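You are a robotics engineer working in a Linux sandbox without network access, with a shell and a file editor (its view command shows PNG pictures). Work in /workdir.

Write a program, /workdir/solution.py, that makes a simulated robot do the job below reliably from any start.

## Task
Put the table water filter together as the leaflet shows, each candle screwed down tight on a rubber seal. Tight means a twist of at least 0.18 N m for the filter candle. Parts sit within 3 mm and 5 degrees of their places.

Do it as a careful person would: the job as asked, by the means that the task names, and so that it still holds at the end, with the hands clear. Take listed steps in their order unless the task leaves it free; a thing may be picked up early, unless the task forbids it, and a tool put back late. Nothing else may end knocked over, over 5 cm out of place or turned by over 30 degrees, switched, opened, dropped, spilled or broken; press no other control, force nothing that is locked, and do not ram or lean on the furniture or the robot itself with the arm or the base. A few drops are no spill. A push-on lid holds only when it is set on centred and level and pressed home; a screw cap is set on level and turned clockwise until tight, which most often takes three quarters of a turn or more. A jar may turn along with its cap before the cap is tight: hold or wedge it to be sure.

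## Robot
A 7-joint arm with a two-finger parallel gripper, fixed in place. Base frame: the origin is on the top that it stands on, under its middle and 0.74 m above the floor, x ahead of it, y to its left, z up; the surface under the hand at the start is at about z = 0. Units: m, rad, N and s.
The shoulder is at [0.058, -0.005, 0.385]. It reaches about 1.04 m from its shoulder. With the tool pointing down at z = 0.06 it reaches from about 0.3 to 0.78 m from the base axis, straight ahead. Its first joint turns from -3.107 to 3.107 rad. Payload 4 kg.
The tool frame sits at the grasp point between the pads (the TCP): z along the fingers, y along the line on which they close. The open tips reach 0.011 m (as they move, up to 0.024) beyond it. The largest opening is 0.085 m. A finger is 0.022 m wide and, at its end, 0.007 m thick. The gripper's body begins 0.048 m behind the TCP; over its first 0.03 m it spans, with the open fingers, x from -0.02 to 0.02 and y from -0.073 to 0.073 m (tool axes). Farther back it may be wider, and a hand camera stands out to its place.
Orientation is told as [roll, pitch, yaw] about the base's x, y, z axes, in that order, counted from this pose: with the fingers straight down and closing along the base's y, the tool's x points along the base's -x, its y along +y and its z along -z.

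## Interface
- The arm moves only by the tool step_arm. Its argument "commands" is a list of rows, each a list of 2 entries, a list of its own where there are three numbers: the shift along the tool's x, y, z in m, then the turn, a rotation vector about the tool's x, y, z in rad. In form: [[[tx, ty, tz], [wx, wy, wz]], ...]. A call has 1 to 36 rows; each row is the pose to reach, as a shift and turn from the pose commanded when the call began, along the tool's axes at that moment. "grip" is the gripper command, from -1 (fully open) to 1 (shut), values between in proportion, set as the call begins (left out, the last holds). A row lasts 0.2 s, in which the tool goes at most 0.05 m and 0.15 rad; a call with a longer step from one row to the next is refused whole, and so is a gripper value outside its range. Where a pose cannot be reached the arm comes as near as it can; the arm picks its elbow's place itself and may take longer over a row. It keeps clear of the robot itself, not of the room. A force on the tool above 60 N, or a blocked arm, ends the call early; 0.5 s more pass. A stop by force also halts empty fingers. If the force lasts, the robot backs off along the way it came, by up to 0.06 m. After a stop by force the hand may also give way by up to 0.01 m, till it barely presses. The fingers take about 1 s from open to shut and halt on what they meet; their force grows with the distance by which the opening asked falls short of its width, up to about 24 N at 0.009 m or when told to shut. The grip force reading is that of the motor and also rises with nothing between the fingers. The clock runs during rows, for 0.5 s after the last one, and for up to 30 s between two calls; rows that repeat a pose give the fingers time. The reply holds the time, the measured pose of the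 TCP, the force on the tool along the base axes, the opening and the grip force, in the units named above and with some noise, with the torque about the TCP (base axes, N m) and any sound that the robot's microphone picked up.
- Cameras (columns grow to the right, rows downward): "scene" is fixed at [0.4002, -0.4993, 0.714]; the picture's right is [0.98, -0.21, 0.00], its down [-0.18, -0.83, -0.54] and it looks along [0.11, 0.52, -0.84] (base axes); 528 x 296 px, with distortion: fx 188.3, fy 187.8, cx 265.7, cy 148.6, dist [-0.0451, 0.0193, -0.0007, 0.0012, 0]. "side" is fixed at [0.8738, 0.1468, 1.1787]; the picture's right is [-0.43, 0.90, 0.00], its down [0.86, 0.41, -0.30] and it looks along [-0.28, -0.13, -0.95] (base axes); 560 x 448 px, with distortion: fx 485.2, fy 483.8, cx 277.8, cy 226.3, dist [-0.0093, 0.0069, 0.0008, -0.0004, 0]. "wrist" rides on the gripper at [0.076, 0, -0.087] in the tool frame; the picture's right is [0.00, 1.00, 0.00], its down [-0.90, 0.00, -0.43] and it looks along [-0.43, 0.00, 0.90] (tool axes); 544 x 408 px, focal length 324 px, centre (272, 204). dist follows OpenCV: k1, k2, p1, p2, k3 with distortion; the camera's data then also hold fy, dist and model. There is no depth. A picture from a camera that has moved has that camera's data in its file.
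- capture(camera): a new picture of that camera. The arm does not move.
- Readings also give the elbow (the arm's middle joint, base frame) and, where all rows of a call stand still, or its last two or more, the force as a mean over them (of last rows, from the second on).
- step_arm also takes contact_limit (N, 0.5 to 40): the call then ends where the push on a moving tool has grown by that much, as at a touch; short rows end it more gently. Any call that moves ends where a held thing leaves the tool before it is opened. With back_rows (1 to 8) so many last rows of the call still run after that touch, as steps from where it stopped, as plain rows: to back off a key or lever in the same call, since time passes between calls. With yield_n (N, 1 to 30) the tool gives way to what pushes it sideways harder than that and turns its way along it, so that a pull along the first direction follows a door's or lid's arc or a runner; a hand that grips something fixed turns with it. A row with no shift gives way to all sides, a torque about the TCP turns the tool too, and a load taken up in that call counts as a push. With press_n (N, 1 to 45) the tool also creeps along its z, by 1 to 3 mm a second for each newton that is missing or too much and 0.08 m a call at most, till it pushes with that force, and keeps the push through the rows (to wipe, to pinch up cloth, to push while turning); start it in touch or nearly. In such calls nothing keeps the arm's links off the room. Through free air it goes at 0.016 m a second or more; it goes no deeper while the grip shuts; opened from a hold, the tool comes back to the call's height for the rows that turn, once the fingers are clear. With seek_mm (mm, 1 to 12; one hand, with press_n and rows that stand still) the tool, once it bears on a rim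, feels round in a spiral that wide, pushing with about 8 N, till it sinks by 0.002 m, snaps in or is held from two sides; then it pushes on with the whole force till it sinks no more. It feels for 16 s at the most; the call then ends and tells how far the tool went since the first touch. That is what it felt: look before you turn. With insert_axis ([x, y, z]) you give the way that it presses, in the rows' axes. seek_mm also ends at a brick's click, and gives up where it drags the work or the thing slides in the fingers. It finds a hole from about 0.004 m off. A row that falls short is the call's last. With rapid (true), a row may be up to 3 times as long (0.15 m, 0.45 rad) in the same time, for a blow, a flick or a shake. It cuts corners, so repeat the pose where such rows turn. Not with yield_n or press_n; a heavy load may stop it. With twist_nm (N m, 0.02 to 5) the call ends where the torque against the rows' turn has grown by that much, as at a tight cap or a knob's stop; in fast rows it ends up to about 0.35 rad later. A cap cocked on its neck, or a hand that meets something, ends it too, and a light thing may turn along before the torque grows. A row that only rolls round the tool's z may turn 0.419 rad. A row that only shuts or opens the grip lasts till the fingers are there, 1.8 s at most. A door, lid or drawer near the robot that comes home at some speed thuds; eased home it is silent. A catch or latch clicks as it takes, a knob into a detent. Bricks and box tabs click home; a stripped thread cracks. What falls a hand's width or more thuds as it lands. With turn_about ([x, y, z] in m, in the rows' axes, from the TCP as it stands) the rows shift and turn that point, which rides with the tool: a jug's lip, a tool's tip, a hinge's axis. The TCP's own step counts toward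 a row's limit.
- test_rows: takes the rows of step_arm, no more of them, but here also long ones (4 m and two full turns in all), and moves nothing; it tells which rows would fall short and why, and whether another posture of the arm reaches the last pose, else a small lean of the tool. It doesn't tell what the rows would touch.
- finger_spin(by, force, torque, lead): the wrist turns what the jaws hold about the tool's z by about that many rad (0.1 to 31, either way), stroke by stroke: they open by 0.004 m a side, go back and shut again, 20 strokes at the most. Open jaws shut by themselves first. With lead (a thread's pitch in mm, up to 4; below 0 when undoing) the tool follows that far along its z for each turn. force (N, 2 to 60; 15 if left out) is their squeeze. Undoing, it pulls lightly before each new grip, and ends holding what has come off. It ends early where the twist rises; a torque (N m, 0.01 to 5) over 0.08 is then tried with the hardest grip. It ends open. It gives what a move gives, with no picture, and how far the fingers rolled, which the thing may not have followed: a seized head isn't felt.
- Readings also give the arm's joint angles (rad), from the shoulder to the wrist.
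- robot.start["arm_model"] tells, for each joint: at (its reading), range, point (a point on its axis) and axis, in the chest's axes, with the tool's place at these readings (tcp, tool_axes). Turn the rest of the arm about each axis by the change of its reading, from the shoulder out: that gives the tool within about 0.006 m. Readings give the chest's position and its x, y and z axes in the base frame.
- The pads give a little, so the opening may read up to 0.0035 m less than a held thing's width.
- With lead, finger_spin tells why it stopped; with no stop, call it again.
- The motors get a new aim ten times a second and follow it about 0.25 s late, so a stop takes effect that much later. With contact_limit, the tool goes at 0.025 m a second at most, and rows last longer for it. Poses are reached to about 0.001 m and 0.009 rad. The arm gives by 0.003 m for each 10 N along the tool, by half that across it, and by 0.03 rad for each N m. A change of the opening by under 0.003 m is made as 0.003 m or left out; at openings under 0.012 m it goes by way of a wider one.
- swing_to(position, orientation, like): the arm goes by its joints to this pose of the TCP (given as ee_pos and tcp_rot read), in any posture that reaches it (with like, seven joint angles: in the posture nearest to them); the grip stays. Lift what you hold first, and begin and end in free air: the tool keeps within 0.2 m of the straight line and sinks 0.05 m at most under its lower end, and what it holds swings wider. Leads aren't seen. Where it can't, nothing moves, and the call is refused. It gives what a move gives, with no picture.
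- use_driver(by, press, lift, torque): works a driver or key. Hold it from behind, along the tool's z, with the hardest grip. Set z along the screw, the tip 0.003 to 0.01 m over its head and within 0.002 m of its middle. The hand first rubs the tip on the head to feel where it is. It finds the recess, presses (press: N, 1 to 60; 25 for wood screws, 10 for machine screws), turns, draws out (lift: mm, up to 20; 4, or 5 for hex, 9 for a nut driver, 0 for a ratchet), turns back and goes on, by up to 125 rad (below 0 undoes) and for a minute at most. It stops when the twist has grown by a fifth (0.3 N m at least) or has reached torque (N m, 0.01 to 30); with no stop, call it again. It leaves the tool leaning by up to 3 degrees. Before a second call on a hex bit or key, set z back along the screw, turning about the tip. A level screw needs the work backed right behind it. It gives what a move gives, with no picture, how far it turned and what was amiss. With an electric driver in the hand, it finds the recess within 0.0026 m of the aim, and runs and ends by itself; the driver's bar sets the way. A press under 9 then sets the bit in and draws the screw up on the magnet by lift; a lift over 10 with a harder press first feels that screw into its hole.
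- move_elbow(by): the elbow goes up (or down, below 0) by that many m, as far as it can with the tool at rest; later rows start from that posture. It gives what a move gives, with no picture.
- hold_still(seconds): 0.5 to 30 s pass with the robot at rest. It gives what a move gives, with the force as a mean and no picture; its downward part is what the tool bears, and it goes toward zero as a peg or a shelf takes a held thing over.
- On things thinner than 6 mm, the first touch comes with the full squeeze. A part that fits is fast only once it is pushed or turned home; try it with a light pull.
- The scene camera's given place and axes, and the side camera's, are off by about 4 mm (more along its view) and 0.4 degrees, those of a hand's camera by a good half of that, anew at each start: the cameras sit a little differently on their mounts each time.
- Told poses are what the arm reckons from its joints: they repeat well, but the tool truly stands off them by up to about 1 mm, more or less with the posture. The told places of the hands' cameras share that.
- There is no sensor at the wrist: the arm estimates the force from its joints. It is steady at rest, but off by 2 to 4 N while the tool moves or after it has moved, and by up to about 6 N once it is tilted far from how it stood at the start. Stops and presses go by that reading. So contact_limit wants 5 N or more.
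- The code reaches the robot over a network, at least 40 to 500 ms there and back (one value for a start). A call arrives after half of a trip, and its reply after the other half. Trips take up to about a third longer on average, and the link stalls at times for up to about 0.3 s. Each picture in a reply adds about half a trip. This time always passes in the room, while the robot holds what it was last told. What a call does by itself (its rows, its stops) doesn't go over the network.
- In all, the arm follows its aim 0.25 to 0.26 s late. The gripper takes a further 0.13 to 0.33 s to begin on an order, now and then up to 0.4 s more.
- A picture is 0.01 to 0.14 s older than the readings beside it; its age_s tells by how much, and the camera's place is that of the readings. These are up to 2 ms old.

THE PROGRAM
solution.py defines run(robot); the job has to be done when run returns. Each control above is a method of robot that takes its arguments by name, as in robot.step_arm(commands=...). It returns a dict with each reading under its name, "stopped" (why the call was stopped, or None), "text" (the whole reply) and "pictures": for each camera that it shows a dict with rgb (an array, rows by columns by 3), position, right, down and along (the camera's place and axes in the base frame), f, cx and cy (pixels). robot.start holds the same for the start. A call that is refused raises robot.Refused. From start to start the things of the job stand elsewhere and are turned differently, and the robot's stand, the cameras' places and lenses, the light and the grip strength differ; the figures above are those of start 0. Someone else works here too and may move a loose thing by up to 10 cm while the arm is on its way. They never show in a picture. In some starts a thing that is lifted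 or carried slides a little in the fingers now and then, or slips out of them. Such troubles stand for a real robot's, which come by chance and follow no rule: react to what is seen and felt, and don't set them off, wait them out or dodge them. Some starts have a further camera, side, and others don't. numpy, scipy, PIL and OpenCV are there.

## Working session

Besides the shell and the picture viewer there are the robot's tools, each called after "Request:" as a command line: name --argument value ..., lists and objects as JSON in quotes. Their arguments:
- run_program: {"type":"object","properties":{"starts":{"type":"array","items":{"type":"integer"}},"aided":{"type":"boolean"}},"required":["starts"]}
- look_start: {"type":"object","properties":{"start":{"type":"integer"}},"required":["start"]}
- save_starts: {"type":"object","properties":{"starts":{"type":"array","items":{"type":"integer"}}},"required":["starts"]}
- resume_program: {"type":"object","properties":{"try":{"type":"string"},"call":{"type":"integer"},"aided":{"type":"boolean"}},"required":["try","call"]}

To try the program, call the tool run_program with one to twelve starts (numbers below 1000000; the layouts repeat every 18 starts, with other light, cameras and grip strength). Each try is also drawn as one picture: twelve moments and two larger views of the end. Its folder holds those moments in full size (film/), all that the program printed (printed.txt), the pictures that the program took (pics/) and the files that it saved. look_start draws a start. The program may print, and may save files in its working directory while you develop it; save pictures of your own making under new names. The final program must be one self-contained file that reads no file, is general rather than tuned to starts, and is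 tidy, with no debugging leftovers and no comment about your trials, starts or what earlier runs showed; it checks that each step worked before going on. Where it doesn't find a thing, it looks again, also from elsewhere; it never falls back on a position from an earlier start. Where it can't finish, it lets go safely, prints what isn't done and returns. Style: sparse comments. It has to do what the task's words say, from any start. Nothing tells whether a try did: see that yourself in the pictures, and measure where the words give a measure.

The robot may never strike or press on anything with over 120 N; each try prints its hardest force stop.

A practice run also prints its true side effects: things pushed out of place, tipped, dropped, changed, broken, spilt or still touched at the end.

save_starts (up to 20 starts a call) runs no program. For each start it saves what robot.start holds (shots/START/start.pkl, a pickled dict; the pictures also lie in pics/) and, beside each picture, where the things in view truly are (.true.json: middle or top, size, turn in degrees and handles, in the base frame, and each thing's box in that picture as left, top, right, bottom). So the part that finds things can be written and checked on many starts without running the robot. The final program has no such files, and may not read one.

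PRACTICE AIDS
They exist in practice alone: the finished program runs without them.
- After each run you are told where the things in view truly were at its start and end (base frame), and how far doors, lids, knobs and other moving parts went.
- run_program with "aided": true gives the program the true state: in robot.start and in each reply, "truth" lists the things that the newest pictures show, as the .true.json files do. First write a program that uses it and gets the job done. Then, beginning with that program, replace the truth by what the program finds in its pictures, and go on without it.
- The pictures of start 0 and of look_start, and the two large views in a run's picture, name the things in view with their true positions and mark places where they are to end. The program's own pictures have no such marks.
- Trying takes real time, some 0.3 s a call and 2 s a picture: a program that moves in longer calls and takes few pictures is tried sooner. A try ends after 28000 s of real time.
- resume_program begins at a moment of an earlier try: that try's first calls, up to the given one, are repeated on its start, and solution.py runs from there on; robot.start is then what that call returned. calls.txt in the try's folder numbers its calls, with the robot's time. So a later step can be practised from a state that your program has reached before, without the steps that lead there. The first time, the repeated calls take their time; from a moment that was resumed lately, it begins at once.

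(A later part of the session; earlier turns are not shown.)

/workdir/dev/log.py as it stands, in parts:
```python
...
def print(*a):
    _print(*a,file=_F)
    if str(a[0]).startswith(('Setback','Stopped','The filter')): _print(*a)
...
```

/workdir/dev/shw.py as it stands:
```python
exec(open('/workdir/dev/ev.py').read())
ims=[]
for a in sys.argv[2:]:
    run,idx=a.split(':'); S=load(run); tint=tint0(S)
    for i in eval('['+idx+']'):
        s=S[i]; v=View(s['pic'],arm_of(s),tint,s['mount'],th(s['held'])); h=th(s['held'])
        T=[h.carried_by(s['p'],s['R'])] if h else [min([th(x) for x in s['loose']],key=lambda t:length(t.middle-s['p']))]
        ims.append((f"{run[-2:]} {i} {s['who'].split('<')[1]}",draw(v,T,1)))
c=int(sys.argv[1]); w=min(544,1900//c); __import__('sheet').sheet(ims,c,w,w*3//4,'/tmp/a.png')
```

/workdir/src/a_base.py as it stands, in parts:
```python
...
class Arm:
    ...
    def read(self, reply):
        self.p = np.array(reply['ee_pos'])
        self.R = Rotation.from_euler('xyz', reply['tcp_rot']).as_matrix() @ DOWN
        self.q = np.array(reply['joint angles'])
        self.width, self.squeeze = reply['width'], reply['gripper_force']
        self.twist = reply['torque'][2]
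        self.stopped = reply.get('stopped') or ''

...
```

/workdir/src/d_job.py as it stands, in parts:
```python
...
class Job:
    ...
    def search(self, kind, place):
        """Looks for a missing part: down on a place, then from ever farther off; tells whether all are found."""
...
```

```bash
cd /workdir && grep -n -A48 "landed candle" runs/018_start25/log.txt | cut -c1-230 | sed -n 1,150p | awk '{ $1=""; print }' | sed -e 's/q\[[^]]* \([-0-9.]*\)\]/q7 \1/' | cut -c1-200
```

```text
 candle 0.1145231322934192 True
 t262/235 step_arm<roll<screw_down n20 p[0.4352 -0.0895 0.1878] q7 -2.29 F[-2.9 2.7 -3.0] Tz0.13 w0.0456 g40.6
 t263/237 step_arm<grip<screw_down n1 p[0.4354 -0.0896 0.1878] q7 -2.28 F[-0.8 0.6 -1.2] Tz0.03 w0.0588 g0.1
 t264/237 step_arm<screw_down<screw_on n1 p[0.436 -0.0886 0.1879] q7 -2.28 F[-0.3 -0.8 -1.9] Tz-0.02 w0.0588 g0.0
 t269/239 step_arm<roll<screw_down n20 p[0.4355 -0.0889 0.188] q7 0.05 F[-1.7 -0.3 -1.2] Tz-0.05 w0.0588 g0.0
 t273/242 step_arm<roll<screw_down n20 p[0.4356 -0.0885 0.1883] q7 2.31 F[-1.4 -0.2 -1.3] Tz-0.05 w0.0588 g0.0
 t275/244 step_arm<grip<screw_down n1 p[0.4353 -0.0892 0.1885] q7 2.31 F[-2.6 -2.3 -1.0] Tz-0.08 w0.044 g41.4
 t280/251 step_arm<roll<screw_down n20 p[0.4351 -0.0893 0.1875] q7 -0.01 F[-4.2 -3.3 0.0] Tz-0.05 w0.044 g40.9
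 t284/259 step_arm<roll<screw_down n20 p[0.435 -0.0891 0.1865] q7 -2.34 F[-2.5 -3.1 -0.3] Tz-0.1 w0.044 g41.0
 t286/260 step_arm<grip<screw_down n1 p[0.4353 -0.0886 0.1864] q7 -2.33 F[-2.2 0.2 0.2] Tz-0.08 w0.058 g0.0
 t286/260 step_arm<screw_down<screw_on n1 p[0.4352 -0.0886 0.1864] q7 -2.34 F[-1.5 -0.6 0.5] Tz-0.17 w0.058 g0.0
 t291/263 step_arm<roll<screw_down n20 p[0.4354 -0.089 0.1859] q7 -0.0 F[-1.3 0.0 -2.0] Tz-0.05 w0.058 g0.1
 t296/266 step_arm<roll<screw_down n21 p[0.4348 -0.0895 0.1862] q7 2.3 F[-0.2 0.4 -1.1] Tz-0.17 w0.058 g0.1
 t298/268 step_arm<grip<screw_down n1 p[0.4356 -0.0892 0.1864] q7 2.3 F[-0.4 0.0 -1.0] Tz-0.13 w0.046 g40.9
 t304/278 step_arm<roll<screw_down n20 p[0.435 -0.0894 0.1853] q7 0.01 F[-0.4 -0.5 -0.7] Tz-0.04 w0.046 g40.7
 t309/287 step_arm<roll<screw_down n20 p[0.4351 -0.0891 0.1842] q7 -2.33 F[-0.9 -0.8 -0.8] Tz-0.12 w0.046 g40.7
 t310/288 step_arm<grip<screw_down n1 p[0.4353 -0.0891 0.1843] q7 -2.33 F[-1.4 -0.5 -1.4] Tz-0.1 w0.0576 g0.1
 t311/289 step_arm<screw_down<screw_on n1 p[0.4352 -0.0891 0.1842] q7 -2.33 F[-1.4 -0.5 -1.4] Tz-0.13 w0.0576 g0.0
 t315/292 step_arm<roll<screw_down n20 p[0.4353 -0.0886 0.1844] q7 0.0 F[-1.7 -0.6 -0.9] Tz-0.15 w0.0576 g0.0
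 t320/294 step_arm<roll<screw_down n20 p[0.4355 -0.0888 0.1848] q7 2.3 F[-1.7 0.3 0.0] Tz-0.18 w0.0576 g0.0
 t322/298 step_arm<grip<screw_down n1 p[0.4351 -0.0891 0.1847] q7 2.3 F[-1.7 -1.4 2.2] Tz-0.03 w0.0452 g41.1
 t327/308 step_arm<roll<screw_down n19 p[0.4343 -0.0887 0.1837] q7 0.15 F[-3.9 -1.9 -1.2] Tz-0.14 w0.0452 g40.8
 t332/317 step_arm<roll<screw_down n34 p[0.4344 -0.0884 0.1834] q7 -0.34 F[-1.5 -2.1 -0.8] Tz0.04 w0.0452 g40.7 stopped in row 14: the torque grew by the amount asked; the commanded pose is n
 t332/319 step_arm<tighten<screw_down n2 p[0.4344 -0.0884 0.1834] q7 -0.37 F[-1.1 -0.8 -0.9] Tz-0.02 w0.0452 g40.7
 t334/321 step_arm<tighten<screw_down n2 p[0.4344 -0.0884 0.1834] q7 -0.39 F[-0.4 0.6 -1.3] Tz-0.01 w0.0452 g40.5
 t334/323 step_arm<tighten<screw_down n2 p[0.4344 -0.0884 0.1834] q7 -0.42 F[-0.2 1.5 -1.6] Tz-0.11 w0.0452 g41.0
 t336/325 step_arm<tighten<screw_down n2 p[0.4344 -0.0884 0.1834] q7 -0.45 F[-0.2 0.9 -1.2] Tz0.01 w0.0452 g40.8
 t338/331 step_arm<roll<screw_down n34 p[0.4345 -0.0884 0.1833] q7 -0.71 F[-0.3 1.0 -0.2] Tz-0.39 w0.0452 g40.5 stopped in row 8: the torque grew by the amount asked; the commanded pose is no
 t339/333 step_arm<tighten<screw_down n2 p[0.4345 -0.0884 0.1833] q7 -0.72 F[2.3 1.8 -0.6] Tz0.18 w0.0452 g41.1
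 t340/335 step_arm<tighten<screw_down n2 p[0.4336 -0.0888 0.1832] q7 -0.76 F[-5.0 -2.5 4.6] Tz-0.34 w0.0452 g41.1
 t341/337 step_arm<tighten<screw_down n2 p[0.4333 -0.0888 0.1831] q7 -0.78 F[-4.7 -1.5 4.9] Tz0.12 w0.0452 g40.0
 t342/340 step_arm<tighten<screw_down n2 p[0.4328 -0.0874 0.183] q7 -0.8 F[-4.4 -1.2 -0.6] Tz0.48 w0.0452 g40.6
 t343/342 step_arm<tighten<screw_down n2 p[0.433 -0.0865 0.1832] q7 -0.82 F[-7.5 1.9 2.3] Tz0.29 w0.0452 g40.8
 18.7893856621606
 t344/345 step_arm<grip<let_go n1 p[0.4331 -0.0867 0.1832] q7 -0.82 F[-2.0 0.8 -0.1] Tz-0.03 w0.0664 g0.1
 t346/346 step_arm<rise<let_go n6 p[0.4335 -0.0889 0.3236] q7 -0.97 F[-1.0 -0.5 -1.8] Tz-0.06 w0.066 g0.1
 picture 50 look<looks_at_seat<confirm
 candle 0.84 [-1.7 1.8 0. ]
 t351/350 swing_to<swing<travel n0 p[0.6501 -0.1818 0.173] q7 -0.58 F[-1.3 1.5 -0.7] Tz-0.43 w0.066 g0.0
 picture 51 look<approach<pick
 t357/354 step_arm<approach<pick n23 p[0.6574 -0.1468 0.0891] q7 -0.52 F[-1.5 -0.3 -1.1] Tz-0.25 w0.066 g0.1
 picture 52 look<approach<pick
 t361/357 step_arm<approach<pick n15 p[0.6612 -0.1258 0.0335] q7 -0.51 F[-0.3 0.1 -0.5] Tz-0.09 w0.066 g0.0
 picture 53 look<approach<pick
 candle 0.7142857142857143 [-0.2 -0. 0. ]
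 t363/359 step_arm<grip<pick n1 p[0.6615 -0.126 0.0345] q7 -0.51 F[0.3 -0.2 -0.6] Tz-0.03 w0.0452 g41.4
 t365/360 step_arm<rise<pick n6 p[0.6515 -0.1784 0.1625] q7 -0.58 F[-2.1 -0.3 -1.8] Tz-0.23 w0.0116 g1.1 stopped in row 6: the held thing left the tool; the commanded pose is now the measured
 t367/362 step_arm<grip<check_hold n1 p[0.6518 -0.1787 0.1625] q7 -0.58 F[-0.8 0.9 -1.1] Tz-0.19 w0.0656 g0.1
 t368/362 step_arm<grip<travel n1 p[0.6518 -0.1787 0.1625] q7 -0.58 F[-0.8 0.9 -1.0] Tz-0.21 w0.0852 g0.1

 candle 0.11504764786219285 True
 t450/446 step_arm<roll<screw_down n20 p[0.4583 -0.0115 0.1941] q7 -2.34 F[0.6 1.5 -0.5] Tz-0.11 w0.0432 g39.9
 t452/448 step_arm<grip<screw_down n1 p[0.4581 -0.0114 0.1941] q7 -2.34 F[-0.4 -0.8 0.6] Tz-0.2 w0.0584 g0.0
 t452/449 step_arm<screw_down<screw_on n1 p[0.4582 -0.0114 0.1941] q7 -2.34 F[-0.3 -0.8 0.7] Tz-0.22 w0.0584 g0.1
 t457/451 step_arm<roll<screw_down n20 p[0.4576 -0.0111 0.1939] q7 0.04 F[-1.1 0.3 -0.2] Tz-0.19 w0.0584 g0.1
 t461/454 step_arm<roll<screw_down n20 p[0.4576 -0.0114 0.1942] q7 2.36 F[-0.5 -0.5 -0.7] Tz0.05 w0.0584 g0.0
 t463/457 step_arm<grip<screw_down n1 p[0.4574 -0.0114 0.1941] q7 2.36 F[0.5 -0.9 -0.4] Tz-0.02 w0.046 g40.3
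 t468/466 step_arm<roll<screw_down n20 p[0.4584 -0.0116 0.1931] q7 0.0 F[1.8 -1.2 -1.2] Tz0.03 w0.046 g40.8
 t472/474 step_arm<roll<screw_down n20 p[0.4574 -0.0118 0.1921] q7 -2.36 F[0.1 0.2 -0.9] Tz-0.12 w0.046 g41.0
 t474/475 step_arm<grip<screw_down n1 p[0.4574 -0.0118 0.1921] q7 -2.36 F[0.3 -0.1 -1.2] Tz-0.1 w0.0576 g0.1
 t474/475 step_arm<screw_down<screw_on n1 p[0.4578 -0.0105 0.1924] q7 -2.36 F[-1.1 -1.1 0.5] Tz-0.03 w0.0576 g0.0
 t479/478 step_arm<roll<screw_down n20 p[0.4581 -0.0114 0.1924] q7 0.01 F[-0.5 -0.8 0.4] Tz-0.22 w0.0576 g0.0
 t484/481 step_arm<roll<screw_down n20 p[0.4586 -0.0111 0.1929] q7 2.35 F[-0.2 -0.6 -0.5] Tz-0.06 w0.0576 g0.1
 t486/484 step_arm<grip<screw_down n1 p[0.4583 -0.0115 0.1929] q7 2.34 F[-0.1 -0.8 -0.1] Tz-0.08 w0.0448 g41.0
 t490/493 step_arm<roll<screw_down n20 p[0.4574 -0.0114 0.1918] q7 -0.0 F[-1.7 -3.2 2.4] Tz-0.28 w0.0448 g41.0
 t491/496 step_arm<roll<screw_down n20 p[0.4574 -0.0113 0.1917] q7 -0.24 F[-1.3 -3.3 -0.2] Tz-0.17 w0.0448 g40.6 stopped in row 4: the torque grew by the amount asked; the commanded pose is no
 t492/498 step_arm<tighten<screw_down n2 p[0.4574 -0.0113 0.1917] q7 -0.26 F[-0.1 1.3 -0.5] Tz0.03 w0.0448 g40.3
 t493/500 step_arm<tighten<screw_down n2 p[0.4574 -0.0113 0.1917] q7 -0.28 F[-0.9 1.6 0.3] Tz-0.17 w0.0448 g40.5
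 t494/502 step_arm<tighten<screw_down n2 p[0.4574 -0.0113 0.1917] q7 -0.31 F[-1.1 -2.6 1.7] Tz-0.04 w0.0448 g40.8
 t495/504 step_arm<tighten<screw_down n2 p[0.4574 -0.0113 0.1917] q7 -0.34 F[0.5 -3.2 0.5] Tz-0.08 w0.0448 g40.5
 t500/514 step_arm<roll<screw_down n18 p[0.4583 -0.0115 0.1908] q7 -2.47 F[3.7 -3.7 -0.4] Tz-0.17 w0.0448 g40.1
 t501/515 step_arm<grip<screw_down n1 p[0.4575 -0.0112 0.191] q7 -2.47 F[-0.8 -1.7 -0.1] Tz-0.1 w0.058 g0.0
 t501/515 step_arm<screw_down<screw_on n1 p[0.4584 -0.0113 0.1908] q7 -2.47 F[-0.7 -0.4 -1.0] Tz-0.22 w0.058 g0.0
 t506/518 step_arm<roll<screw_down n20 p[0.4581 -0.0114 0.1907] q7 -0.1 F[-1.0 -1.4 -1.2] Tz-0.1 w0.058 g0.0
 t511/521 step_arm<roll<screw_down n20 p[0.4581 -0.0108 0.1909] q7 2.22 F[-0.9 -1.0 -0.8] Tz0.06 w0.058 g0.0
 t512/523 step_arm<grip<screw_down n1 p[0.4577 -0.0115 0.191] q7 2.22 F[1.4 1.3 0.3] Tz-0.06 w0.0444 g40.5
 t518/534 step_arm<roll<screw_down n19 p[0.4578 -0.0114 0.1901] q7 0.04 F[0.2 -0.2 0.2] Tz-0.16 w0.0444 g40.3
 t519/538 step_arm<roll<screw_down n34 p[0.4579 -0.0114 0.19] q7 -0.06 F[-1.5 -1.8 0.3] Tz0.04 w0.0444 g40.1 stopped in row 4: the torque grew by the amount asked; the commanded pose is now t
 t520/540 step_arm<tighten<screw_down n2 p[0.4579 -0.0114 0.19] q7 -0.09 F[-0.2 -1.9 -1.0] Tz-0.07 w0.0444 g39.9
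 t521/542 step_arm<tighten<screw_down n2 p[0.4579 -0.0114 0.19] q7 -0.11 F[-1.6 -0.4 -0.4] Tz0.02 w0.0444 g39.5
 t522/545 step_arm<tighten<screw_down n2 p[0.4579 -0.0114 0.19] q7 -0.14 F[-1.3 -1.2 0.1] Tz-0.17 w0.0444 g39.8
 t523/547 step_arm<tighten<screw_down n2 p[0.4579 -0.0114 0.19] q7 -0.17 F[-0.2 -1.7 2.7] Tz-0.23 w0.0444 g39.8
 t525/550 step_arm<roll<screw_down n34 p[0.4579 -0.0114 0.1899] q7 -0.26 F[-1.9 -0.8 0.8] Tz-0.09 w0.0444 g39.6 stopped in row 3: the torque grew by the amount asked; the commanded pose is now
 t526/552 step_arm<tighten<screw_down n2 p[0.4579 -0.0115 0.1899] q7 -0.29 F[0.1 0.9 0.7] Tz-0.1 w0.0444 g40.2
 t527/554 step_arm<tighten<screw_down n2 p[0.4579 -0.0115 0.1899] q7 -0.31 F[-0.6 -1.7 1.1] Tz-0.16 w0.0444 g39.6
 t528/556 step_arm<tighten<screw_down n2 p[0.4579 -0.0115 0.1899] q7 -0.35 F[0.1 -2.1 -0.3] Tz-0.18 w0.0444 g39.6
 t529/558 step_arm<tighten<screw_down n2 p[0.4579 -0.0115 0.1899] q7 -0.37 F[-0.7 -1.0 -0.1] Tz-0.07 w0.0444 g40.0
 t532/564 step_arm<roll<screw_down n34 p[0.4579 -0.0115 0.1898] q7 -0.73 F[0.4 -1.8 -0.9] Tz-0.51 w0.0444 g39.8 stopped in row 11: the torque grew by the amount asked; the commanded pose is no
 t532/566 step_arm<tighten<screw_down n2 p[0.4579 -0.0115 0.1898] q7 -0.74 F[-1.8 -2.0 1.4] Tz0.36 w0.0444 g39.9
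 t534/569 step_arm<tighten<screw_down n2 p[0.4581 -0.0116 0.1898] q7 -0.77 F[-3.0 -2.3 3.8] Tz0.21 w0.0444 g39.9
 t534/571 step_arm<tighten<screw_down n2 p[0.4584 -0.012 0.1896] q7 -0.79 F[1.3 0.1 0.6] Tz0.55 w0.0444 g39.7
 18.5237258418315
 t536/573 step_arm<grip<let_go n1 p[0.4578 -0.0108 0.1898] q7 -0.81 F[-0.6 -1.1 -0.8] Tz-0.21 w0.0664 g0.0
 t538/574 step_arm<rise<let_go n6 p[0.4574 -0.012 0.3298] q7 -0.92 F[0.9 -1.8 0.6] Tz0.02 w0.0664 g0.0
 picture 67 look<looks_at_seat<confirm
 candle 0.98 [ 0.6 -1.3 0. ]
 t542/577 swing_to<swing<travel n0 p[0.7774 -0.0651 0.1656] q7 -0.89 F[0.6 -1.8 -0.6] Tz-0.01 w0.0664 g0.0
 picture 68 look<approach<pick
 t547/580 step_arm<approach<pick n22 p[0.7827 -0.0719 0.0813] q7 -0.9 F[-1.0 -1.0 0.0] Tz-0.06 w0.0664 g0.1

 candle 0.11225126044665384 True
 t640/669 step_arm<roll<screw_down n20 p[0.5079 -0.0732 0.1946] q7 -2.43 F[-6.4 -1.2 2.0] Tz-0.07 w0.0432 g38.2
 t642/672 step_arm<grip<screw_down n1 p[0.5078 -0.0732 0.1946] q7 -2.43 F[-0.6 -0.2 0.2] Tz-0.07 w0.0584 g0.1
 t642/673 step_arm<screw_down<screw_on n1 p[0.5136 -0.0735 0.1946] q7 -2.44 F[-0.2 0.2 -0.6] Tz-0.05 w0.0584 g0.0
 t647/675 step_arm<roll<screw_down n20 p[0.5128 -0.0736 0.1948] q7 -0.01 F[-0.6 -0.7 -1.5] Tz-0.03 w0.0584 g0.1
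 t652/678 step_arm<roll<screw_down n20 p[0.5137 -0.0732 0.1951] q7 2.4 F[-0.9 -0.3 -0.6] Tz-0.07 w0.0584 g0.0
 t653/681 step_arm<grip<screw_down n1 p[0.5133 -0.0742 0.1951] q7 2.4 F[-0.8 -3.7 0.7] Tz0.01 w0.0456 g40.6
 t658/691 step_arm<roll<screw_down n20 p[0.5091 -0.0732 0.1942] q7 0.0 F[-10.4 -2.2 5.5] Tz-0.03 w0.0456 g40.9
 t663/702 step_arm<roll<screw_down n20 p[0.5159 -0.0741 0.1933] q7 -2.43 F[2.4 -1.2 -1.9] Tz-0.1 w0.0456 g41.0
 t664/703 step_arm<grip<screw_down n1 p[0.5139 -0.0734 0.1932] q7 -2.44 F[-0.6 -0.4 -1.1] Tz-0.14 w0.0576 g0.2
 t665/703 step_arm<screw_down<screw_on n1 p[0.5103 -0.073 0.1927] q7 -2.42 F[-0.6 0.3 -0.3] Tz-0.12 w0.0576 g0.0
 t670/705 step_arm<roll<screw_down n20 p[0.5101 -0.0723 0.193] q7 0.0 F[0.2 0.2 -0.5] Tz-0.14 w0.0576 g0.1
 t674/708 step_arm<roll<screw_down n20 p[0.5101 -0.0726 0.193] q7 2.4 F[-0.8 -0.4 -2.2] Tz-0.09 w0.0576 g0.0
 t676/710 step_arm<grip<screw_down n1 p[0.5098 -0.0728 0.1931] q7 2.4 F[-0.5 -0.4 -1.3] Tz-0.04 w0.0452 g39.7
 t681/721 step_arm<roll<screw_down n20 p[0.5147 -0.0744 0.1924] q7 -0.01 F[8.1 -3.0 -0.4] Tz-0.02 w0.0452 g40.5
 t686/731 step_arm<roll<screw_down n20 p[0.5093 -0.0721 0.1914] q7 -2.41 F[-3.6 0.7 3.2] Tz0.04 w0.0452 g40.4
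 t687/732 step_arm<grip<screw_down n1 p[0.5103 -0.0725 0.1912] q7 -2.41 F[-0.1 -0.7 0.0] Tz-0.07 w0.0584 g0.1
 t688/733 step_arm<screw_down<screw_on n1 p[0.51 -0.0736 0.1911] q7 -2.41 F[1.0 -1.0 0.2] Tz0.0 w0.0584 g0.1
 t692/735 step_arm<roll<screw_down n20 p[0.5097 -0.0736 0.1914] q7 -0.0 F[-1.2 -2.1 -1.6] Tz-0.17 w0.0584 g0.1
 t697/738 step_arm<roll<screw_down n20 p[0.5098 -0.0727 0.1912] q7 2.39 F[-1.2 -0.2 -0.5] Tz0.01 w0.0584 g0.1
 t699/741 step_arm<grip<screw_down n1 p[0.5102 -0.0719 0.1916] q7 2.38 F[-2.4 0.0 3.9] Tz-0.13 w0.0448 g40.4
 t706/756 step_arm<roll<screw_down n20 p[0.5138 -0.0748 0.1908] q7 0.08 F[6.5 -0.9 -0.6] Tz-0.08 w0.0448 g40.7
 t711/768 step_arm<roll<screw_down n34 p[0.513 -0.0772 0.1903] q7 -0.8 F[0.4 0.2 1.3] Tz-0.45 w0.0448 g40.7 stopped in row 24: the torque grew by the amount asked; the commanded pose is now th
 t712/770 step_arm<tighten<screw_down n2 p[0.5129 -0.0772 0.1903] q7 -0.81 F[-0.7 -1.7 -0.8] Tz0.41 w0.0448 g40.0
 t713/773 step_arm<tighten<screw_down n2 p[0.5129 -0.0773 0.1903] q7 -0.83 F[0.2 -1.9 -1.4] Tz0.41 w0.0448 g40.5
 18.90208273016786
 t714/774 step_arm<grip<let_go n1 p[0.5128 -0.0776 0.1901] q7 -0.85 F[-1.0 -0.3 -0.3] Tz-0.07 w0.066 g0.0
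 t716/775 step_arm<rise<let_go n6 p[0.5124 -0.0775 0.3306] q7 -0.92 F[-0.2 -0.7 -0.8] Tz-0.05 w0.066 g0.1
 picture 86 look<looks_at_seat<confirm
 candle 0.98 [ 1.2 -3.4 0. ]
 t718/776 step_arm<grip<travel n1 p[0.5125 -0.0776 0.3305] q7 -0.92 F[-0.2 -0.6 -0.6] Tz-0.05 w0.0848 g0.2
 t721/778 swing_to<swing<travel n0 p[0.5103 -0.0731 0.317] q7 0.01 F[-1.5 0.2 0.2] Tz-0.07 w0.0848 g0.1
 picture 87 look<looks_at_seat<confirm
 candle 0.91 [ 1.5 -3.3 0. ]
 t726/781 swing_to<swing<travel n0 p[0.5104 -0.0736 0.3167] q7 1.49 F[-2.0 -0.6 0.2] Tz0.02 w0.0848 g0.1
 picture 88 look<looks_at_seat<confirm
 candle 0.97 [ 1.9 -3.3 0. ]
 t736/786 swing_to<swing<travel n0 p[0.5105 -0.0732 0.3172] q7 -1.48 F[-0.8 -1.0 -2.0] Tz-0.13 w0.0848 g0.1
 picture 89 look<looks_at_seat<confirm
 candle 0.81 [ 1.5 -3.6 0. ]
 t741/788 swing_to<swing<travel n0 p[0.4995 -0.0616 0.3664] q7 0.0 F[-0.2 -1.2 0.5] Tz0.02 w0.0848 g0.1
 picture 90 look<views<search
 the candle is not on its seat
 t743/790 step_arm<grip<travel n1 p[0.4996 -0.0616 0.3662] q7 0.0 F[-0.3 -1.1 0.5] Tz0.01 w0.066 g0.1
 t745/791 swing_to<swing<travel n0 p[0.5105 -0.0764 0.3147] q7 0.01 F[-0.8 0.2 0.9] Tz-0.1 w0.066 g0.1
 picture 91 look<approach<pick
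 t746/793 step_arm<pick<fetch n1 p[0.5104 -0.0763 0.3149] q7 0.01 F[0.3 0.2 -0.4] Tz-0.07 w0.066 g0.1
 t748/793 step_arm<grip<travel n1 p[0.5104 -0.0762 0.3149] q7 0.01 F[0.2 0.2 -0.3] Tz-0.08 w0.0848 g0.0
 t749/794 swing_to<swing<travel n0 p[0.5279 -0.0793 0.3644] q7 0.01 F[-0.5 -3.3 -1.7] Tz0.09 w0.0848 g0.0
```

```bash
cd /workdir && cat > dev/tw.py <<'E'
import sys,glob,re
for d in [d for a in sys.argv[1].split(',') for d in sorted(glob.glob('/workdir/runs/'+a+'*/log.txt'))]:
    L=open(d).read().split('\n'); i=0
    tz=lambda l:float(re.search(r'Tz(\S+)',l).group(1))
    while i<len(L):
        if 'roll<screw' in L[i] and 'stopped' in L[i]:
            j=i+1; st=[]
            while 'tighten' in L[j]: st.append(tz(L[j])); j+=1
            end=L[j].startswith('turned')
            print(d.split('/')[-2][-10:],'END '+L[j][7:11] if end else '        ',re.search(r' n(\d+)',L[i]).group(1),'stop',tz(L[i]),st,'rel',tz(L[j+1]) if end else '')
            i=j
        else: i+=1
E
python3 dev/tw.py 017,018 | sort -k2,2 -s | awk '{printf "%s\n",$0}' | cut -c1-150 | (grep END; true); echo; python3 dev/tw.py 017,018 | grep -v END | cut -c1-150 | awk '{ $1=substr($1,9); print }' | head -70
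```

```text
17_start18 END 18.5 34 stop -0.25 [0.31, 0.44] rel 0.06
17_start18 END 18.7 34 stop -0.3 [0.34, 0.43] rel -0.07
17_start18 END 18.7 34 stop -0.34 [0.04, 0.65, 0.6] rel 0.05
17_start20 END 18.9 34 stop -0.35 [-0.05, 0.51, 0.27] rel -0.21
17_start20 END 18.8 34 stop -0.3 [0.01, 0.33, 0.21, 0.5] rel -0.03
17_start20 END 18.8 34 stop 0.08 [0.41, 0.43] rel -0.15
17_start22 END 18.9 34 stop 0.17 [0.39, 0.72] rel -0.01
17_start22 END 18.7 34 stop -0.05 [0.51, 0.47] rel -0.03
17_start26 END 18.8 34 stop -0.07 [0.3, 0.14, 0.39, 0.73] rel 0.08
17_start26 END 18.9 34 stop -0.28 [0.46, 0.63] rel 0.03
17_start26 END 18.8 34 stop 0.0 [0.28, 0.2, 0.46, 0.64] rel -0.02
18_start19 END 18.5 34 stop -0.57 [0.32, 0.51] rel -0.11
18_start19 END 18.9 34 stop -0.18 [-0.14, 0.33, 0.62] rel -0.08
18_start19 END 18.7 34 stop -0.06 [-0.33, -0.12, -0.01, 0.61, 0.74] rel 0.03
18_start21 END 18.9 34 stop -0.08 [0.47, 0.56] rel 0.11
18_start21 END 10.1 20 stop 0.25 [0.3, 0.31, 0.28, 0.28] rel 0.29
18_start21 END 18.9 34 stop -0.16 [0.72] rel 0.1
18_start22 END 18.8 34 stop -0.1 [-0.12, 0.55, 0.55] rel 0.06
18_start22 END 18.8 34 stop -0.4 [0.43, 0.51] rel -0.09
18_start22 END 18.9 34 stop 0.04 [0.35, 0.51] rel 0.12
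18_start24 END 18.7 34 stop -0.25 [0.38, 0.62] rel -0.13
18_start24 END 18.9 34 stop -0.16 [0.26, 0.48] rel 0.02
18_start24 END 18.8 34 stop -0.27 [0.07, 0.14, 0.0, 0.43, 0.32] rel -0.09
18_start25 END 18.7 34 stop -0.39 [0.18, -0.34, 0.12, 0.48, 0.29] rel -0.03
18_start25 END 18.5 34 stop -0.51 [0.36, 0.21, 0.55] rel -0.21
18_start25 END 18.9 34 stop -0.45 [0.41, 0.41] rel -0.07
18_start27 END 18.9 34 stop -0.07 [0.27, 0.44] rel -0.06
18_start27 END 21.9 34 stop -0.27 [0.29, 0.42] rel -0.08
18_start27 END 18.9 34 stop -0.54 [0.13, 0.33, 0.31, 0.4] rel -0.15
18_start28 END 18.5 34 stop -0.1 [0.0, 0.46, 0.53] rel 0.21
18_start28 END 18.9 34 stop -0.26 [0.2, 0.53] rel -0.03
18_start28 END 18.9 34 stop 0.01 [0.39, 0.57] rel -0.09

18 20 stop -0.26 [-0.06, -0.04, -0.01, 0.06] rel
18 20 stop 0.02 [0.0, -0.12, -0.05, 0.07] rel
18 19 stop -0.2 [0.02, -0.07, 0.1, 0.13] rel
18 19 stop -0.11 [0.02, -0.05, 0.01, -0.02] rel
20 34 stop -0.2 [0.01, 0.15, -0.02, -0.16] rel
22 20 stop 0.1 [0.14, 0.1, 0.11, 0.14, 0.07] rel
19 20 stop -0.03 [-0.08, 0.13, -0.06, -0.02] rel
19 20 stop -0.02 [-0.16, -0.08, -0.1, -0.05] rel
19 19 stop -0.06 [0.15, -0.09, -0.21, -0.04] rel
19 20 stop 0.06 [0.03, -0.11, 0.04, -0.09] rel
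22 34 stop 0.07 [0.08, 0.1, 0.1, 0.05] rel
24 34 stop 0.05 [-0.06, 0.03, -0.14, 0.15] rel
25 34 stop 0.04 [-0.02, -0.01, -0.11, 0.01] rel
25 20 stop -0.17 [0.03, -0.17, -0.04, -0.08] rel
25 34 stop 0.04 [-0.07, 0.02, -0.17, -0.23] rel
25 34 stop -0.09 [-0.1, -0.16, -0.18, -0.07] rel
27 34 stop 0.05 [-0.01, -0.03, -0.01, -0.04] rel
27 34 stop -0.17 [-0.17, -0.07, -0.02, -0.12] rel
27 34 stop -0.08 [-0.07, -0.01, 0.0, -0.02] rel
28 19 stop 0.05 [0.01, 0.02, 0.09, 0.04] rel
28 34 stop 0.04 [-0.01, 0.13, 0.24, 0.07, -0.16] rel
28 34 stop 0.2 [-0.06, -0.1, -0.12, 0.03] rel
```

```bash
cd /workdir && awk '/landed candle/{n++} n==2' runs/018_start27/log.txt | head -64 | sed -e 's/q\[[^]]* \([-0-9.]*\)\]/q7 \1/' | cut -c1-150; grep -n "crock" runs/018_start27/*.txt | grep -v "log.txt" | head
```

```text
landed candle 0.11477519884300966 True
644 t1584/1156 step_arm<roll<screw_down n20 p[0.3852 0.0591 0.1893] q7 -2.26 F[5.1 3.2 -1.4] Tz0.0 w0.0452 g21.7 
645 t1586/1159 step_arm<grip<screw_down n1 p[0.3852 0.0592 0.1893] q7 -2.26 F[0.3 0.0 1.6] Tz-0.01 w0.0576 g0.0 
646 t1587/1160 step_arm<screw_down<screw_on n1 p[0.381 0.0571 0.1891] q7 -2.26 F[0.3 2.6 0.7] Tz-0.16 w0.0576 g0.1 
647 t1592/1162 step_arm<roll<screw_down n20 p[0.3808 0.0569 0.1892] q7 0.07 F[-0.6 -0.2 2.2] Tz-0.05 w0.0576 g0.1 
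648 t1597/1165 step_arm<roll<screw_down n20 p[0.3814 0.0572 0.1892] q7 2.29 F[-0.9 -0.4 1.6] Tz-0.11 w0.0576 g0.0 
649 t1599/1168 step_arm<grip<screw_down n1 p[0.3812 0.0585 0.1891] q7 2.29 F[-0.7 2.3 2.6] Tz-0.15 w0.0452 g23.0 
650 t1606/1181 step_arm<roll<screw_down n20 p[0.3838 0.0581 0.1881] q7 -0.0 F[5.0 1.4 2.3] Tz-0.06 w0.0452 g22.6 
651 t1611/1191 step_arm<roll<screw_down n20 p[0.3785 0.0567 0.1872] q7 -2.3 F[-5.5 -0.8 5.4] Tz-0.08 w0.0452 g22.2 
652 t1613/1194 step_arm<grip<screw_down n1 p[0.3784 0.0567 0.1872] q7 -2.3 F[-0.9 -0.2 3.2] Tz-0.1 w0.0583 g0.0 
653 t1614/1194 step_arm<screw_down<screw_on n1 p[0.3863 0.0589 0.1879] q7 -2.3 F[-0.6 0.5 2.3] Tz0.01 w0.0583 g0.1 
654 t1619/1197 step_arm<roll<screw_down n20 p[0.3863 0.0594 0.1874] q7 0.01 F[0.5 0.3 3.2] Tz-0.14 w0.0583 g0.1 
655 t1624/1200 step_arm<roll<screw_down n20 p[0.3865 0.0594 0.1876] q7 2.27 F[0.8 1.1 2.4] Tz-0.13 w0.0583 g0.0 
656 t1626/1202 step_arm<grip<screw_down n1 p[0.3864 0.058 0.1879] q7 2.27 F[1.0 -1.6 4.8] Tz-0.11 w0.0445 g22.9 
657 t1632/1215 step_arm<roll<screw_down n20 p[0.3812 0.0631 0.187] q7 -0.0 F[-7.9 5.2 5.4] Tz-0.11 w0.0435 g21.0 
658 t1640/1231 step_arm<roll<screw_down n20 p[0.3862 0.0632 0.1857] q7 -2.3 F[-0.7 9.2 3.8] Tz-0.18 w0.0435 g20.8 
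659 t1642/1234 step_arm<grip<screw_down n1 p[0.3861 0.0632 0.1856] q7 -2.29 F[0.5 1.1 2.6] Tz-0.19 w0.058 g0.0 
660 t1643/1235 step_arm<screw_down<screw_on n1 p[0.3838 0.0552 0.1854] q7 -2.28 F[1.3 0.4 1.9] Tz-0.11 w0.058 g0.2 
661 t1648/1240 step_arm<roll<screw_down n20 p[0.3841 0.0557 0.1859] q7 0.0 F[0.9 3.8 2.0] Tz-0.08 w0.0583 g1.3 
662 t1653/1247 step_arm<roll<screw_down n20 p[0.3839 0.0556 0.1858] q7 2.25 F[0.2 3.0 2.7] Tz-0.11 w0.0583 g1.4 
663 t1655/1252 step_arm<grip<screw_down n1 p[0.3837 0.0619 0.1879] q7 2.26 F[-2.8 12.1 7.8] Tz-0.16 w0.0452 g22.8 
664 t1662/1266 step_arm<roll<screw_down n19 p[0.3805 0.0609 0.1866] q7 0.14 F[-6.2 15.4 10.1] Tz-0.04 w0.0448 g21.8 
665 t1671/1287 step_arm<roll<screw_down n34 p[0.381 0.0627 0.186] q7 -0.98 F[1.9 3.0 1.0] Tz0.05 w0.0448 g21.9 stopped in row 31: the torque grew by t
666 t1673/1290 step_arm<tighten<screw_down n2 p[0.3811 0.0627 0.186] q7 -1.0 F[2.2 2.5 0.5] Tz-0.01 w0.0448 g21.5 
667 t1674/1292 step_arm<tighten<screw_down n2 p[0.3812 0.0627 0.186] q7 -1.03 F[-0.6 3.5 0.2] Tz-0.03 w0.0448 g21.3 
668 t1675/1295 step_arm<tighten<screw_down n2 p[0.3813 0.0627 0.1859] q7 -1.06 F[-0.5 3.2 -0.1] Tz-0.01 w0.0448 g21.5 
669 t1677/1298 step_arm<tighten<screw_down n2 p[0.3814 0.0627 0.1859] q7 -1.09 F[-1.8 4.3 1.5] Tz-0.04 w0.0448 g21.6 
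670 t1683/1313 step_arm<roll<screw_down n34 p[0.3835 0.0607 0.1886] q7 -2.13 F[-2.0 -1.3 12.8] Tz-0.17 w0.0452 g22.8 stopped in row 30: the torque gre
671 t1685/1316 step_arm<tighten<screw_down n2 p[0.3835 0.0607 0.1886] q7 -2.16 F[-2.0 -1.6 14.0] Tz-0.17 w0.0452 g22.1 
672 t1686/1320 step_arm<tighten<screw_down n2 p[0.3835 0.0607 0.1885] q7 -2.18 F[-1.9 -1.9 12.7] Tz-0.07 w0.0452 g22.3 
673 t1687/1323 step_arm<tighten<screw_down n2 p[0.3835 0.0608 0.1884] q7 -2.21 F[-3.4 -1.4 13.6] Tz-0.02 w0.0452 g22.9 
674 t1689/1326 step_arm<tighten<screw_down n2 p[0.3835 0.0608 0.1883] q7 -2.24 F[-2.3 -1.9 13.0] Tz-0.12 w0.0452 g22.6 
675 t1691/1332 step_arm<roll<screw_down n8 p[0.3835 0.0611 0.1881] q7 -2.54 F[-0.6 -0.2 9.5] Tz-0.29 w0.0452 g22.8 
676 t1693/1335 step_arm<grip<screw_down n1 p[0.3833 0.0608 0.1876] q7 -2.54 F[0.9 0.6 2.7] Tz-0.24 w0.0583 g0.1 
677 t1694/1335 step_arm<screw_down<screw_on n1 p[0.3837 0.0598 0.1849] q7 -2.53 F[0.4 -0.1 2.9] Tz-0.14 w0.0583 g0.1 
678 t1699/1338 step_arm<roll<screw_down n20 p[0.3839 0.0594 0.1847] q7 -0.23 F[-0.6 0.7 2.8] Tz-0.09 w0.0583 g0.1 
679 t1704/1341 step_arm<roll<screw_down n20 p[0.3842 0.0596 0.185] q7 2.0 F[-1.2 0.7 0.5] Tz-0.21 w0.0583 g0.1 
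680 t1706/1344 step_arm<grip<screw_down n1 p[0.3844 0.0607 0.1853] q7 2.0 F[0.1 3.2 3.4] Tz-0.23 w0.0452 g22.1 
681 t1713/1359 step_arm<roll<screw_down n34 p[0.3841 0.0607 0.185] q7 1.4 F[1.4 1.5 3.8] Tz-0.08 w0.0452 g22.3 stopped in row 18: the torque grew by t
682 t1715/1362 step_arm<tighten<screw_down n2 p[0.3841 0.0607 0.1849] q7 1.38 F[0.4 0.7 4.1] Tz-0.07 w0.0452 g22.5 
683 t1716/1365 step_arm<tighten<screw_down n2 p[0.3841 0.0607 0.1849] q7 1.35 F[0.0 0.1 3.1] Tz-0.01 w0.0452 g22.5 
684 t1717/1369 step_arm<tighten<screw_down n2 p[0.3841 0.0607 0.1849] q7 1.32 F[1.1 -0.6 4.0] Tz0.0 w0.0452 g22.9 
685 t1719/1372 step_arm<tighten<screw_down n2 p[0.3841 0.0607 0.1849] q7 1.3 F[0.0 0.1 2.9] Tz-0.02 w0.0452 g22.4 
686 t1720/1377 step_arm<roll<screw_down n34 p[0.384 0.0607 0.1849] q7 1.16 F[-1.5 -0.2 1.9] Tz-0.27 w0.0452 g23.0 stopped in row 6: the torque grew by
687 t1722/1380 step_arm<tighten<screw_down n2 p[0.384 0.0608 0.1849] q7 1.14 F[-0.9 -0.3 4.0] Tz0.29 w0.0452 g22.1 
688 t1723/1384 step_arm<tighten<screw_down n2 p[0.384 0.0608 0.1848] q7 1.12 F[0.3 0.5 3.6] Tz0.42 w0.0452 g22.5 
turned 21.98364212067539
689 t1725/1386 step_arm<grip<let_go n1 p[0.3837 0.0607 0.1847] q7 1.11 F[-0.1 1.0 2.4] Tz-0.08 w0.0663 g0.1 
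690 t1727/1387 step_arm<rise<let_go n6 p[0.3839 0.0604 0.325] q7 1.37 F[-1.5 0.4 2.7] Tz-0.13 w0.0663 g0.1 
691 picture 222 look<looks_at_seat<confirm
confirm candle 1.0 [0.3 2.5 0. ]
692 t1734/1393 swing_to<swing<travel n0 p[0.7255 -0.1497 0.1651] q7 -0.54 F[-1.2 0.1 2.6] Tz-0.13 w0.0663 g0.0 
693 picture 223 look<approach<pick
694 t1740/1397 step_arm<approach<pick n22 p[0.7255 -0.1517 0.0792] q7 -0.53 F[-2.1 0.0 3.1] Tz-0.03 w0.0663 g0.0 
695 picture 224 look<approach<pick
696 t1745/1400 step_arm<approach<pick n14 p[0.7248 -0.1516 0.0252] q7 -0.55 F[-1.2 0.1 3.8] Tz0.03 w0.0663 g0.1 
697 picture 225 look<approach<pick
bottom candle 1.0 [ 0.2 -0.   0. ]
698 t1748/1402 step_arm<grip<pick n1 p[0.725 -0.1513 0.026] q7 -0.55 F[-0.5 0.1 3.7] Tz0.01 w0.0456 g22.8 
699 t1750/1404 step_arm<rise<pick n6 p[0.7248 -0.1515 0.1652] q7 -0.55 F[0.1 0.0 2.3] Tz0.02 w0.0456 g22.2 
700 picture 226 look<check_hold<pick
in hand candle 0.95 [-0.3  0.  -0.4] [ 0.  -1.4 -0.1]
701 t1755/1410 swing_to<swing<travel n0 p[0.5598 -0.0777 0.1656] q7 -1.21 F[0.1 0.9 0.7] Tz-0.12 w0.0456 g22.4 
702 picture 227 look<check_hold<set_down
```

```bash
cd /workdir && grep -n "Setback" runs/018_start21/log.txt; awk '/confirm strainer/{n++} n>=1' runs/018_start21/log.txt | head -60 | sed -e 's/q\[[^]]* \([-0-9.]*\)\]/q7 \1/' | cut -c1-170
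```

```text
42:Setback: the seal did not find its seat
53:Setback: the seal did not find its seat
442:Setback: the lid lies oddly in the hand
446:Setback: the lid lies oddly in the hand
confirm strainer 0.99 [ 0.8 -0.4  0. ]
357 t721/728 step_arm<grip<travel n1 p[0.4686 -0.0576 0.3739] q7 1.23 F[0.0 0.9 0.2] Tz0.13 w0.0497 g0.1 
358 t725/730 swing_to<swing<travel n0 p[0.1534 0.2492 0.184] q7 -0.11 F[0.2 0.3 -0.6] Tz0.16 w0.0497 g0.1 
359 picture 100 look<approach<pick
360 t731/733 step_arm<approach<pick n25 p[0.1553 0.2517 0.0846] q7 -0.08 F[0.8 0.5 0.1] Tz0.36 w0.0497 g0.0 
361 picture 101 look<approach<pick
362 t734/736 step_arm<approach<pick n11 p[0.1541 0.251 0.0447] q7 -0.08 F[0.5 -0.1 -0.3] Tz0.16 w0.0497 g0.2 
363 picture 102 look<approach<pick
bottom lid 1.0 [-0.1 -0.2  0. ]
364 t736/737 step_arm<grip<pick n1 p[0.1542 0.2511 0.0448] q7 -0.07 F[0.6 -0.1 0.0] Tz0.17 w0.0256 g30.1 
365 t738/739 step_arm<rise<pick n6 p[0.1534 0.2508 0.1858] q7 -0.12 F[1.5 1.4 -0.5] Tz0.15 w0.0256 g29.9 
366 picture 103 look<check_hold<pick
Setback: the lid lies oddly in the hand
367 t739/740 swing_to<swing<travel n0 p[0.1531 0.2508 0.2398] q7 -0.14 F[0.4 0.7 -0.7] Tz0.13 w0.0256 g30.1 
368 t743/744 swing_to<swing<travel n0 p[0.4726 -0.0557 0.3388] q7 0.42 F[1.5 -0.3 -1.5] Tz0.17 w0.0256 g29.7 
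369 picture 104 look<check_hold<land
Setback: the lid lies oddly in the hand
370 t746/748 swing_to<swing<travel n0 p[0.4842 0.2014 0.3103] q7 -0.02 F[-0.9 0.6 -0.3] Tz0.24 w0.0256 g29.5 
371 t748/749 swing_to<swing<travel n0 p[0.4848 0.2016 0.1848] q7 -0.01 F[0.9 1.9 -1.1] Tz0.32 w0.0256 g29.8 
372 picture 105 look<check_hold<set_down
373 t750/751 step_arm<set_down<insist n6 p[0.4849 0.2019 0.0751] q7 -0.01 F[1.0 -1.3 0.0] Tz0.14 w0.0256 g29.4 
374 t751/753 step_arm<set_down<insist n6 p[0.4848 0.2019 0.0543] q7 -0.01 F[0.8 0.5 1.2] Tz0.32 w0.0256 g29.8 
375 t753/754 step_arm<set_down<insist n4 p[0.4837 0.2019 0.0449] q7 -0.01 F[-0.3 0.3 1.4] Tz0.33 w0.0256 g30.0 stopped in row 4: the force on the tool changed by as much 
376 t754/755 step_arm<grip<let_go n1 p[0.4837 0.2019 0.0448] q7 -0.01 F[0.0 0.3 0.6] Tz0.36 w0.05 g0.1 
377 t757/756 step_arm<rise<let_go n6 p[0.4845 0.2028 0.1836] q7 -0.01 F[0.6 0.5 0.4] Tz0.23 w0.05 g0.0 
378 picture 106 look<set_down<insist
379 t759/758 step_arm<grip<travel n1 p[0.4844 0.2027 0.1848] q7 -0.01 F[0.0 -0.5 -0.1] Tz0.18 w0.0853 g0.0 
380 t762/759 swing_to<swing<travel n0 p[0.4681 -0.0576 0.425] q7 0.01 F[2.1 0.6 0.6] Tz0.25 w0.0853 g0.1 
381 picture 107 look<over_crock<insist
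382 t764/761 step_arm<grip<travel n1 p[0.4679 -0.0577 0.4251] q7 0.01 F[2.1 0.6 0.6] Tz0.25 w0.05 g0.1 
383 t766/762 swing_to<swing<travel n0 p[0.4801 0.2005 0.1819] q7 -0.02 F[-1.3 -0.8 0.7] Tz0.21 w0.05 g0.1 
384 picture 108 look<approach<pick
385 t772/765 step_arm<approach<pick n25 p[0.48 0.1983 0.0826] q7 -0.02 F[0.6 -1.0 0.0] Tz0.28 w0.05 g0.1 
386 picture 109 look<approach<pick
387 t775/767 step_arm<approach<pick n11 p[0.4799 0.1996 0.0424] q7 -0.02 F[0.3 0.8 0.7] Tz0.3 w0.05 g0.1 
388 picture 110 look<approach<pick
bottom lid 1.0 [ 0.1 -0.   0. ]
389 t777/768 step_arm<grip<pick n1 p[0.48 0.1996 0.0426] q7 -0.02 F[0.5 0.6 1.2] Tz0.31 w0.0256 g29.6 
390 t778/769 step_arm<rise<pick n6 p[0.4794 0.2004 0.1828] q7 0.0 F[-0.1 -0.2 -0.4] Tz0.22 w0.0256 g29.7 
391 picture 111 look<check_hold<pick
in hand lid 1.0 [-0.3  0.2  0. ] [-0.3  0.1 -0. ]
392 t780/771 swing_to<swing<travel n0 p[0.4797 0.2008 0.3109] q7 -0.0 F[-0.2 -0.8 -0.5] Tz0.14 w0.0256 g29.9 
393 t783/773 swing_to<swing<travel n0 p[0.4688 -0.0594 0.3376] q7 0.07 F[0.5 0.1 -0.8] Tz0.25 w0.0256 g29.8 
394 picture 112 look<check_hold<land
in hand lid 0.9935064935064936 [ 0.5 -0.3  0.1] [ 0.3 -0.3 -0. ]
395 t785/775 step_arm<land<fit n10 p[0.4689 -0.0586 0.2978] q7 0.07 F[0.0 0.5 0.3] Tz0.27 w0.0256 g29.4 
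396 picture 113 look<check_hold<land
in hand lid 0.967741935483871 [0.3 0.5 0. ] [-0.2 -0.2  0. ]
397 t787/777 step_arm<land<fit n6 p[0.4684 -0.0586 0.2755] q7 0.07 F[0.3 0.2 0.1] Tz0.27 w0.0256 g29.8 
398 t789/781 step_arm<land<fit n6 p[0.4689 -0.0589 0.2607] q7 0.06 F[0.6 -0.8 1.2] Tz0.2 w0.0256 g30.1 stopped in row 6: the force on the tool changed by as much as was a
landed lid 0.2179701643433531 True
399 t790/783 step_arm<grip<let_go n1 p[0.4688 -0.0589 0.2606] q7 0.06 F[0.4 -0.8 1.0] Tz0.19 w0.05 g0.1 
400 t792/784 step_arm<rise<let_go n6 p[0.4676 -0.0585 0.4008] q7 0.06 F[0.3 0.3 0.1] Tz0.18 w0.05 g0.1 
401 picture 114 look<looks_at_seat<confirm
confirm lid 0.98 [0.4 0.1 0. ]
The filter is put together.
```

```bash
cd /workdir && python3 dev/chain.py 017,018 2>&1 | tail -70
```

```text
18 70 candle set_down err [ 0.6 -0.4 -0.2] tilt err 2.3 88 0.96
18 88 drum in hand truly False fit False 0.04
18 94 drum set_down err [ 1.1 -0.3 -2. ] tilt err -0.1 1 0.84
20 32 seal land err [ 1.7  1.  -1.2] tilt err -0.9 1 0.86
20 74 candle pick err [ 2.1 -1.2 -0.3] tilt err 0.7 90 0.89
22 55 candle pick err [ 1.8 -0.1 -0.1] tilt err -2.8 90 0.76
26 28 seal in hand truly False fit False 0.0
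26 29 seal in hand truly False fit False 0.0
26 30 seal in hand truly False fit False 0.0
26 42 seal land err [ 0.5 -0.8 -0.7] tilt err -2.6 3 0.89
26 43 seal land err [-0.9 -0.8 -0.2] tilt err -2.7 3 0.94
26 44 seal land err [-0.5 -0.5  0.2] tilt err -2.7 3 0.96
26 60 candle in hand truly False fit False 0.21
26 78 candle pick err [-0.4  0.7  0.3] tilt err -3.1 92 1.0
26 92 candle set_down err [-1.1 -0.4  1. ] tilt err 2.3 89 1.0
26 116 candle pick err [ 0.1 -0.6  1.8] tilt err -3.5 93 1.0
26 117 candle set_down err [ 2.2  0.2 -1.6] tilt err -1.9 3 0.99
19 28 drum pick err [ 0.3 -0.9 -2.1] tilt err -0.4 1 0.9
19 75 candle set_down err [ 0.1 -0.3  0.4] tilt err 2.1 89 1.0
21 16 seal land err [ 2.   0.8 -2. ] tilt err 0.1 0 1.0
21 103 lid in hand truly False fit False 0.02
21 104 lid in hand truly False fit False 0.05
21 105 lid in hand truly False fit False 0.15
22 83 drum in hand truly True fit False 0.39
24 15 seal land err [ 1.5 -0.6 -3.1] tilt err -2.9 3 0.87
24 16 seal land err [ 1.1 -0.7 -3.3] tilt err -2.9 3 0.8
24 17 seal set_down err [ 2.3 -0.1 -3.9] tilt err -0.9 1 1.0
24 30 seal land err [ 0.8 -0.8 -2.2] tilt err 0.3 0 0.97
24 48 seal land err [ 1.7  0.  -1.8] tilt err 0.2 0 0.93
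24 149 candle set_down err [-0.5  0.2  0.3] tilt err 2.1 88 0.57
24 168 drum land err [ 0.3 -0.2 -5.8] tilt err -0.3 3 0.83
25 77 candle pick err [ 0.3 -0.7  0.3] tilt err -3.0 92 0.99
25 78 candle set_down err [ 0.5 -0.4 -0.1] tilt err -2.6 3 1.0
27 29 seal land err [ 1.  -0.2 -1.2] tilt err -2.6 3 0.8
27 245 drum pick err [ 0.6  0.4 -2.3] tilt err -0.2 1 0.7
28 72 candle set_down err [0.5 0.4 0.5] tilt err 2.6 88 1.0
28 90 drum in hand truly True fit False 0.39
28 91 drum land err [ 0.1  0.7 -3.5] tilt err 0.4 1 0.84
28 104 lid pick err [-0.2  0.1 -7.4] tilt err 0.7 4 0.99
seal 124 mean [ 0.64  0.02 -0.62 -0.07  0.96] sd [0.67 0.49 0.76 0.69 0.05] min support 0.8
candle 184 mean [-0.02 -0.05 -0.46  0.02  0.96] sd [0.66 0.48 0.73 1.01 0.07] min support 0.57
drum 29 mean [ 0.32 -0.06 -1.45  0.05  0.78] sd [0.4  0.44 1.06 0.29 0.12] min support 0.51
strainer 29 mean [ 0.25  0.1  -0.4   0.19  0.93] sd [0.43 0.46 0.54 0.2  0.06] min support 0.83
lid 29 mean [ 0.39  0.03 -0.6   0.26  0.98] sd [0.58 0.45 1.4  0.42 0.03] min support 0.9
```

```bash
cd /workdir && python3 dev/shw.py 3 018_start21:102,103 018_start22:83 018_start28:90,91 018_start24:168
```

```text
(no output)
```

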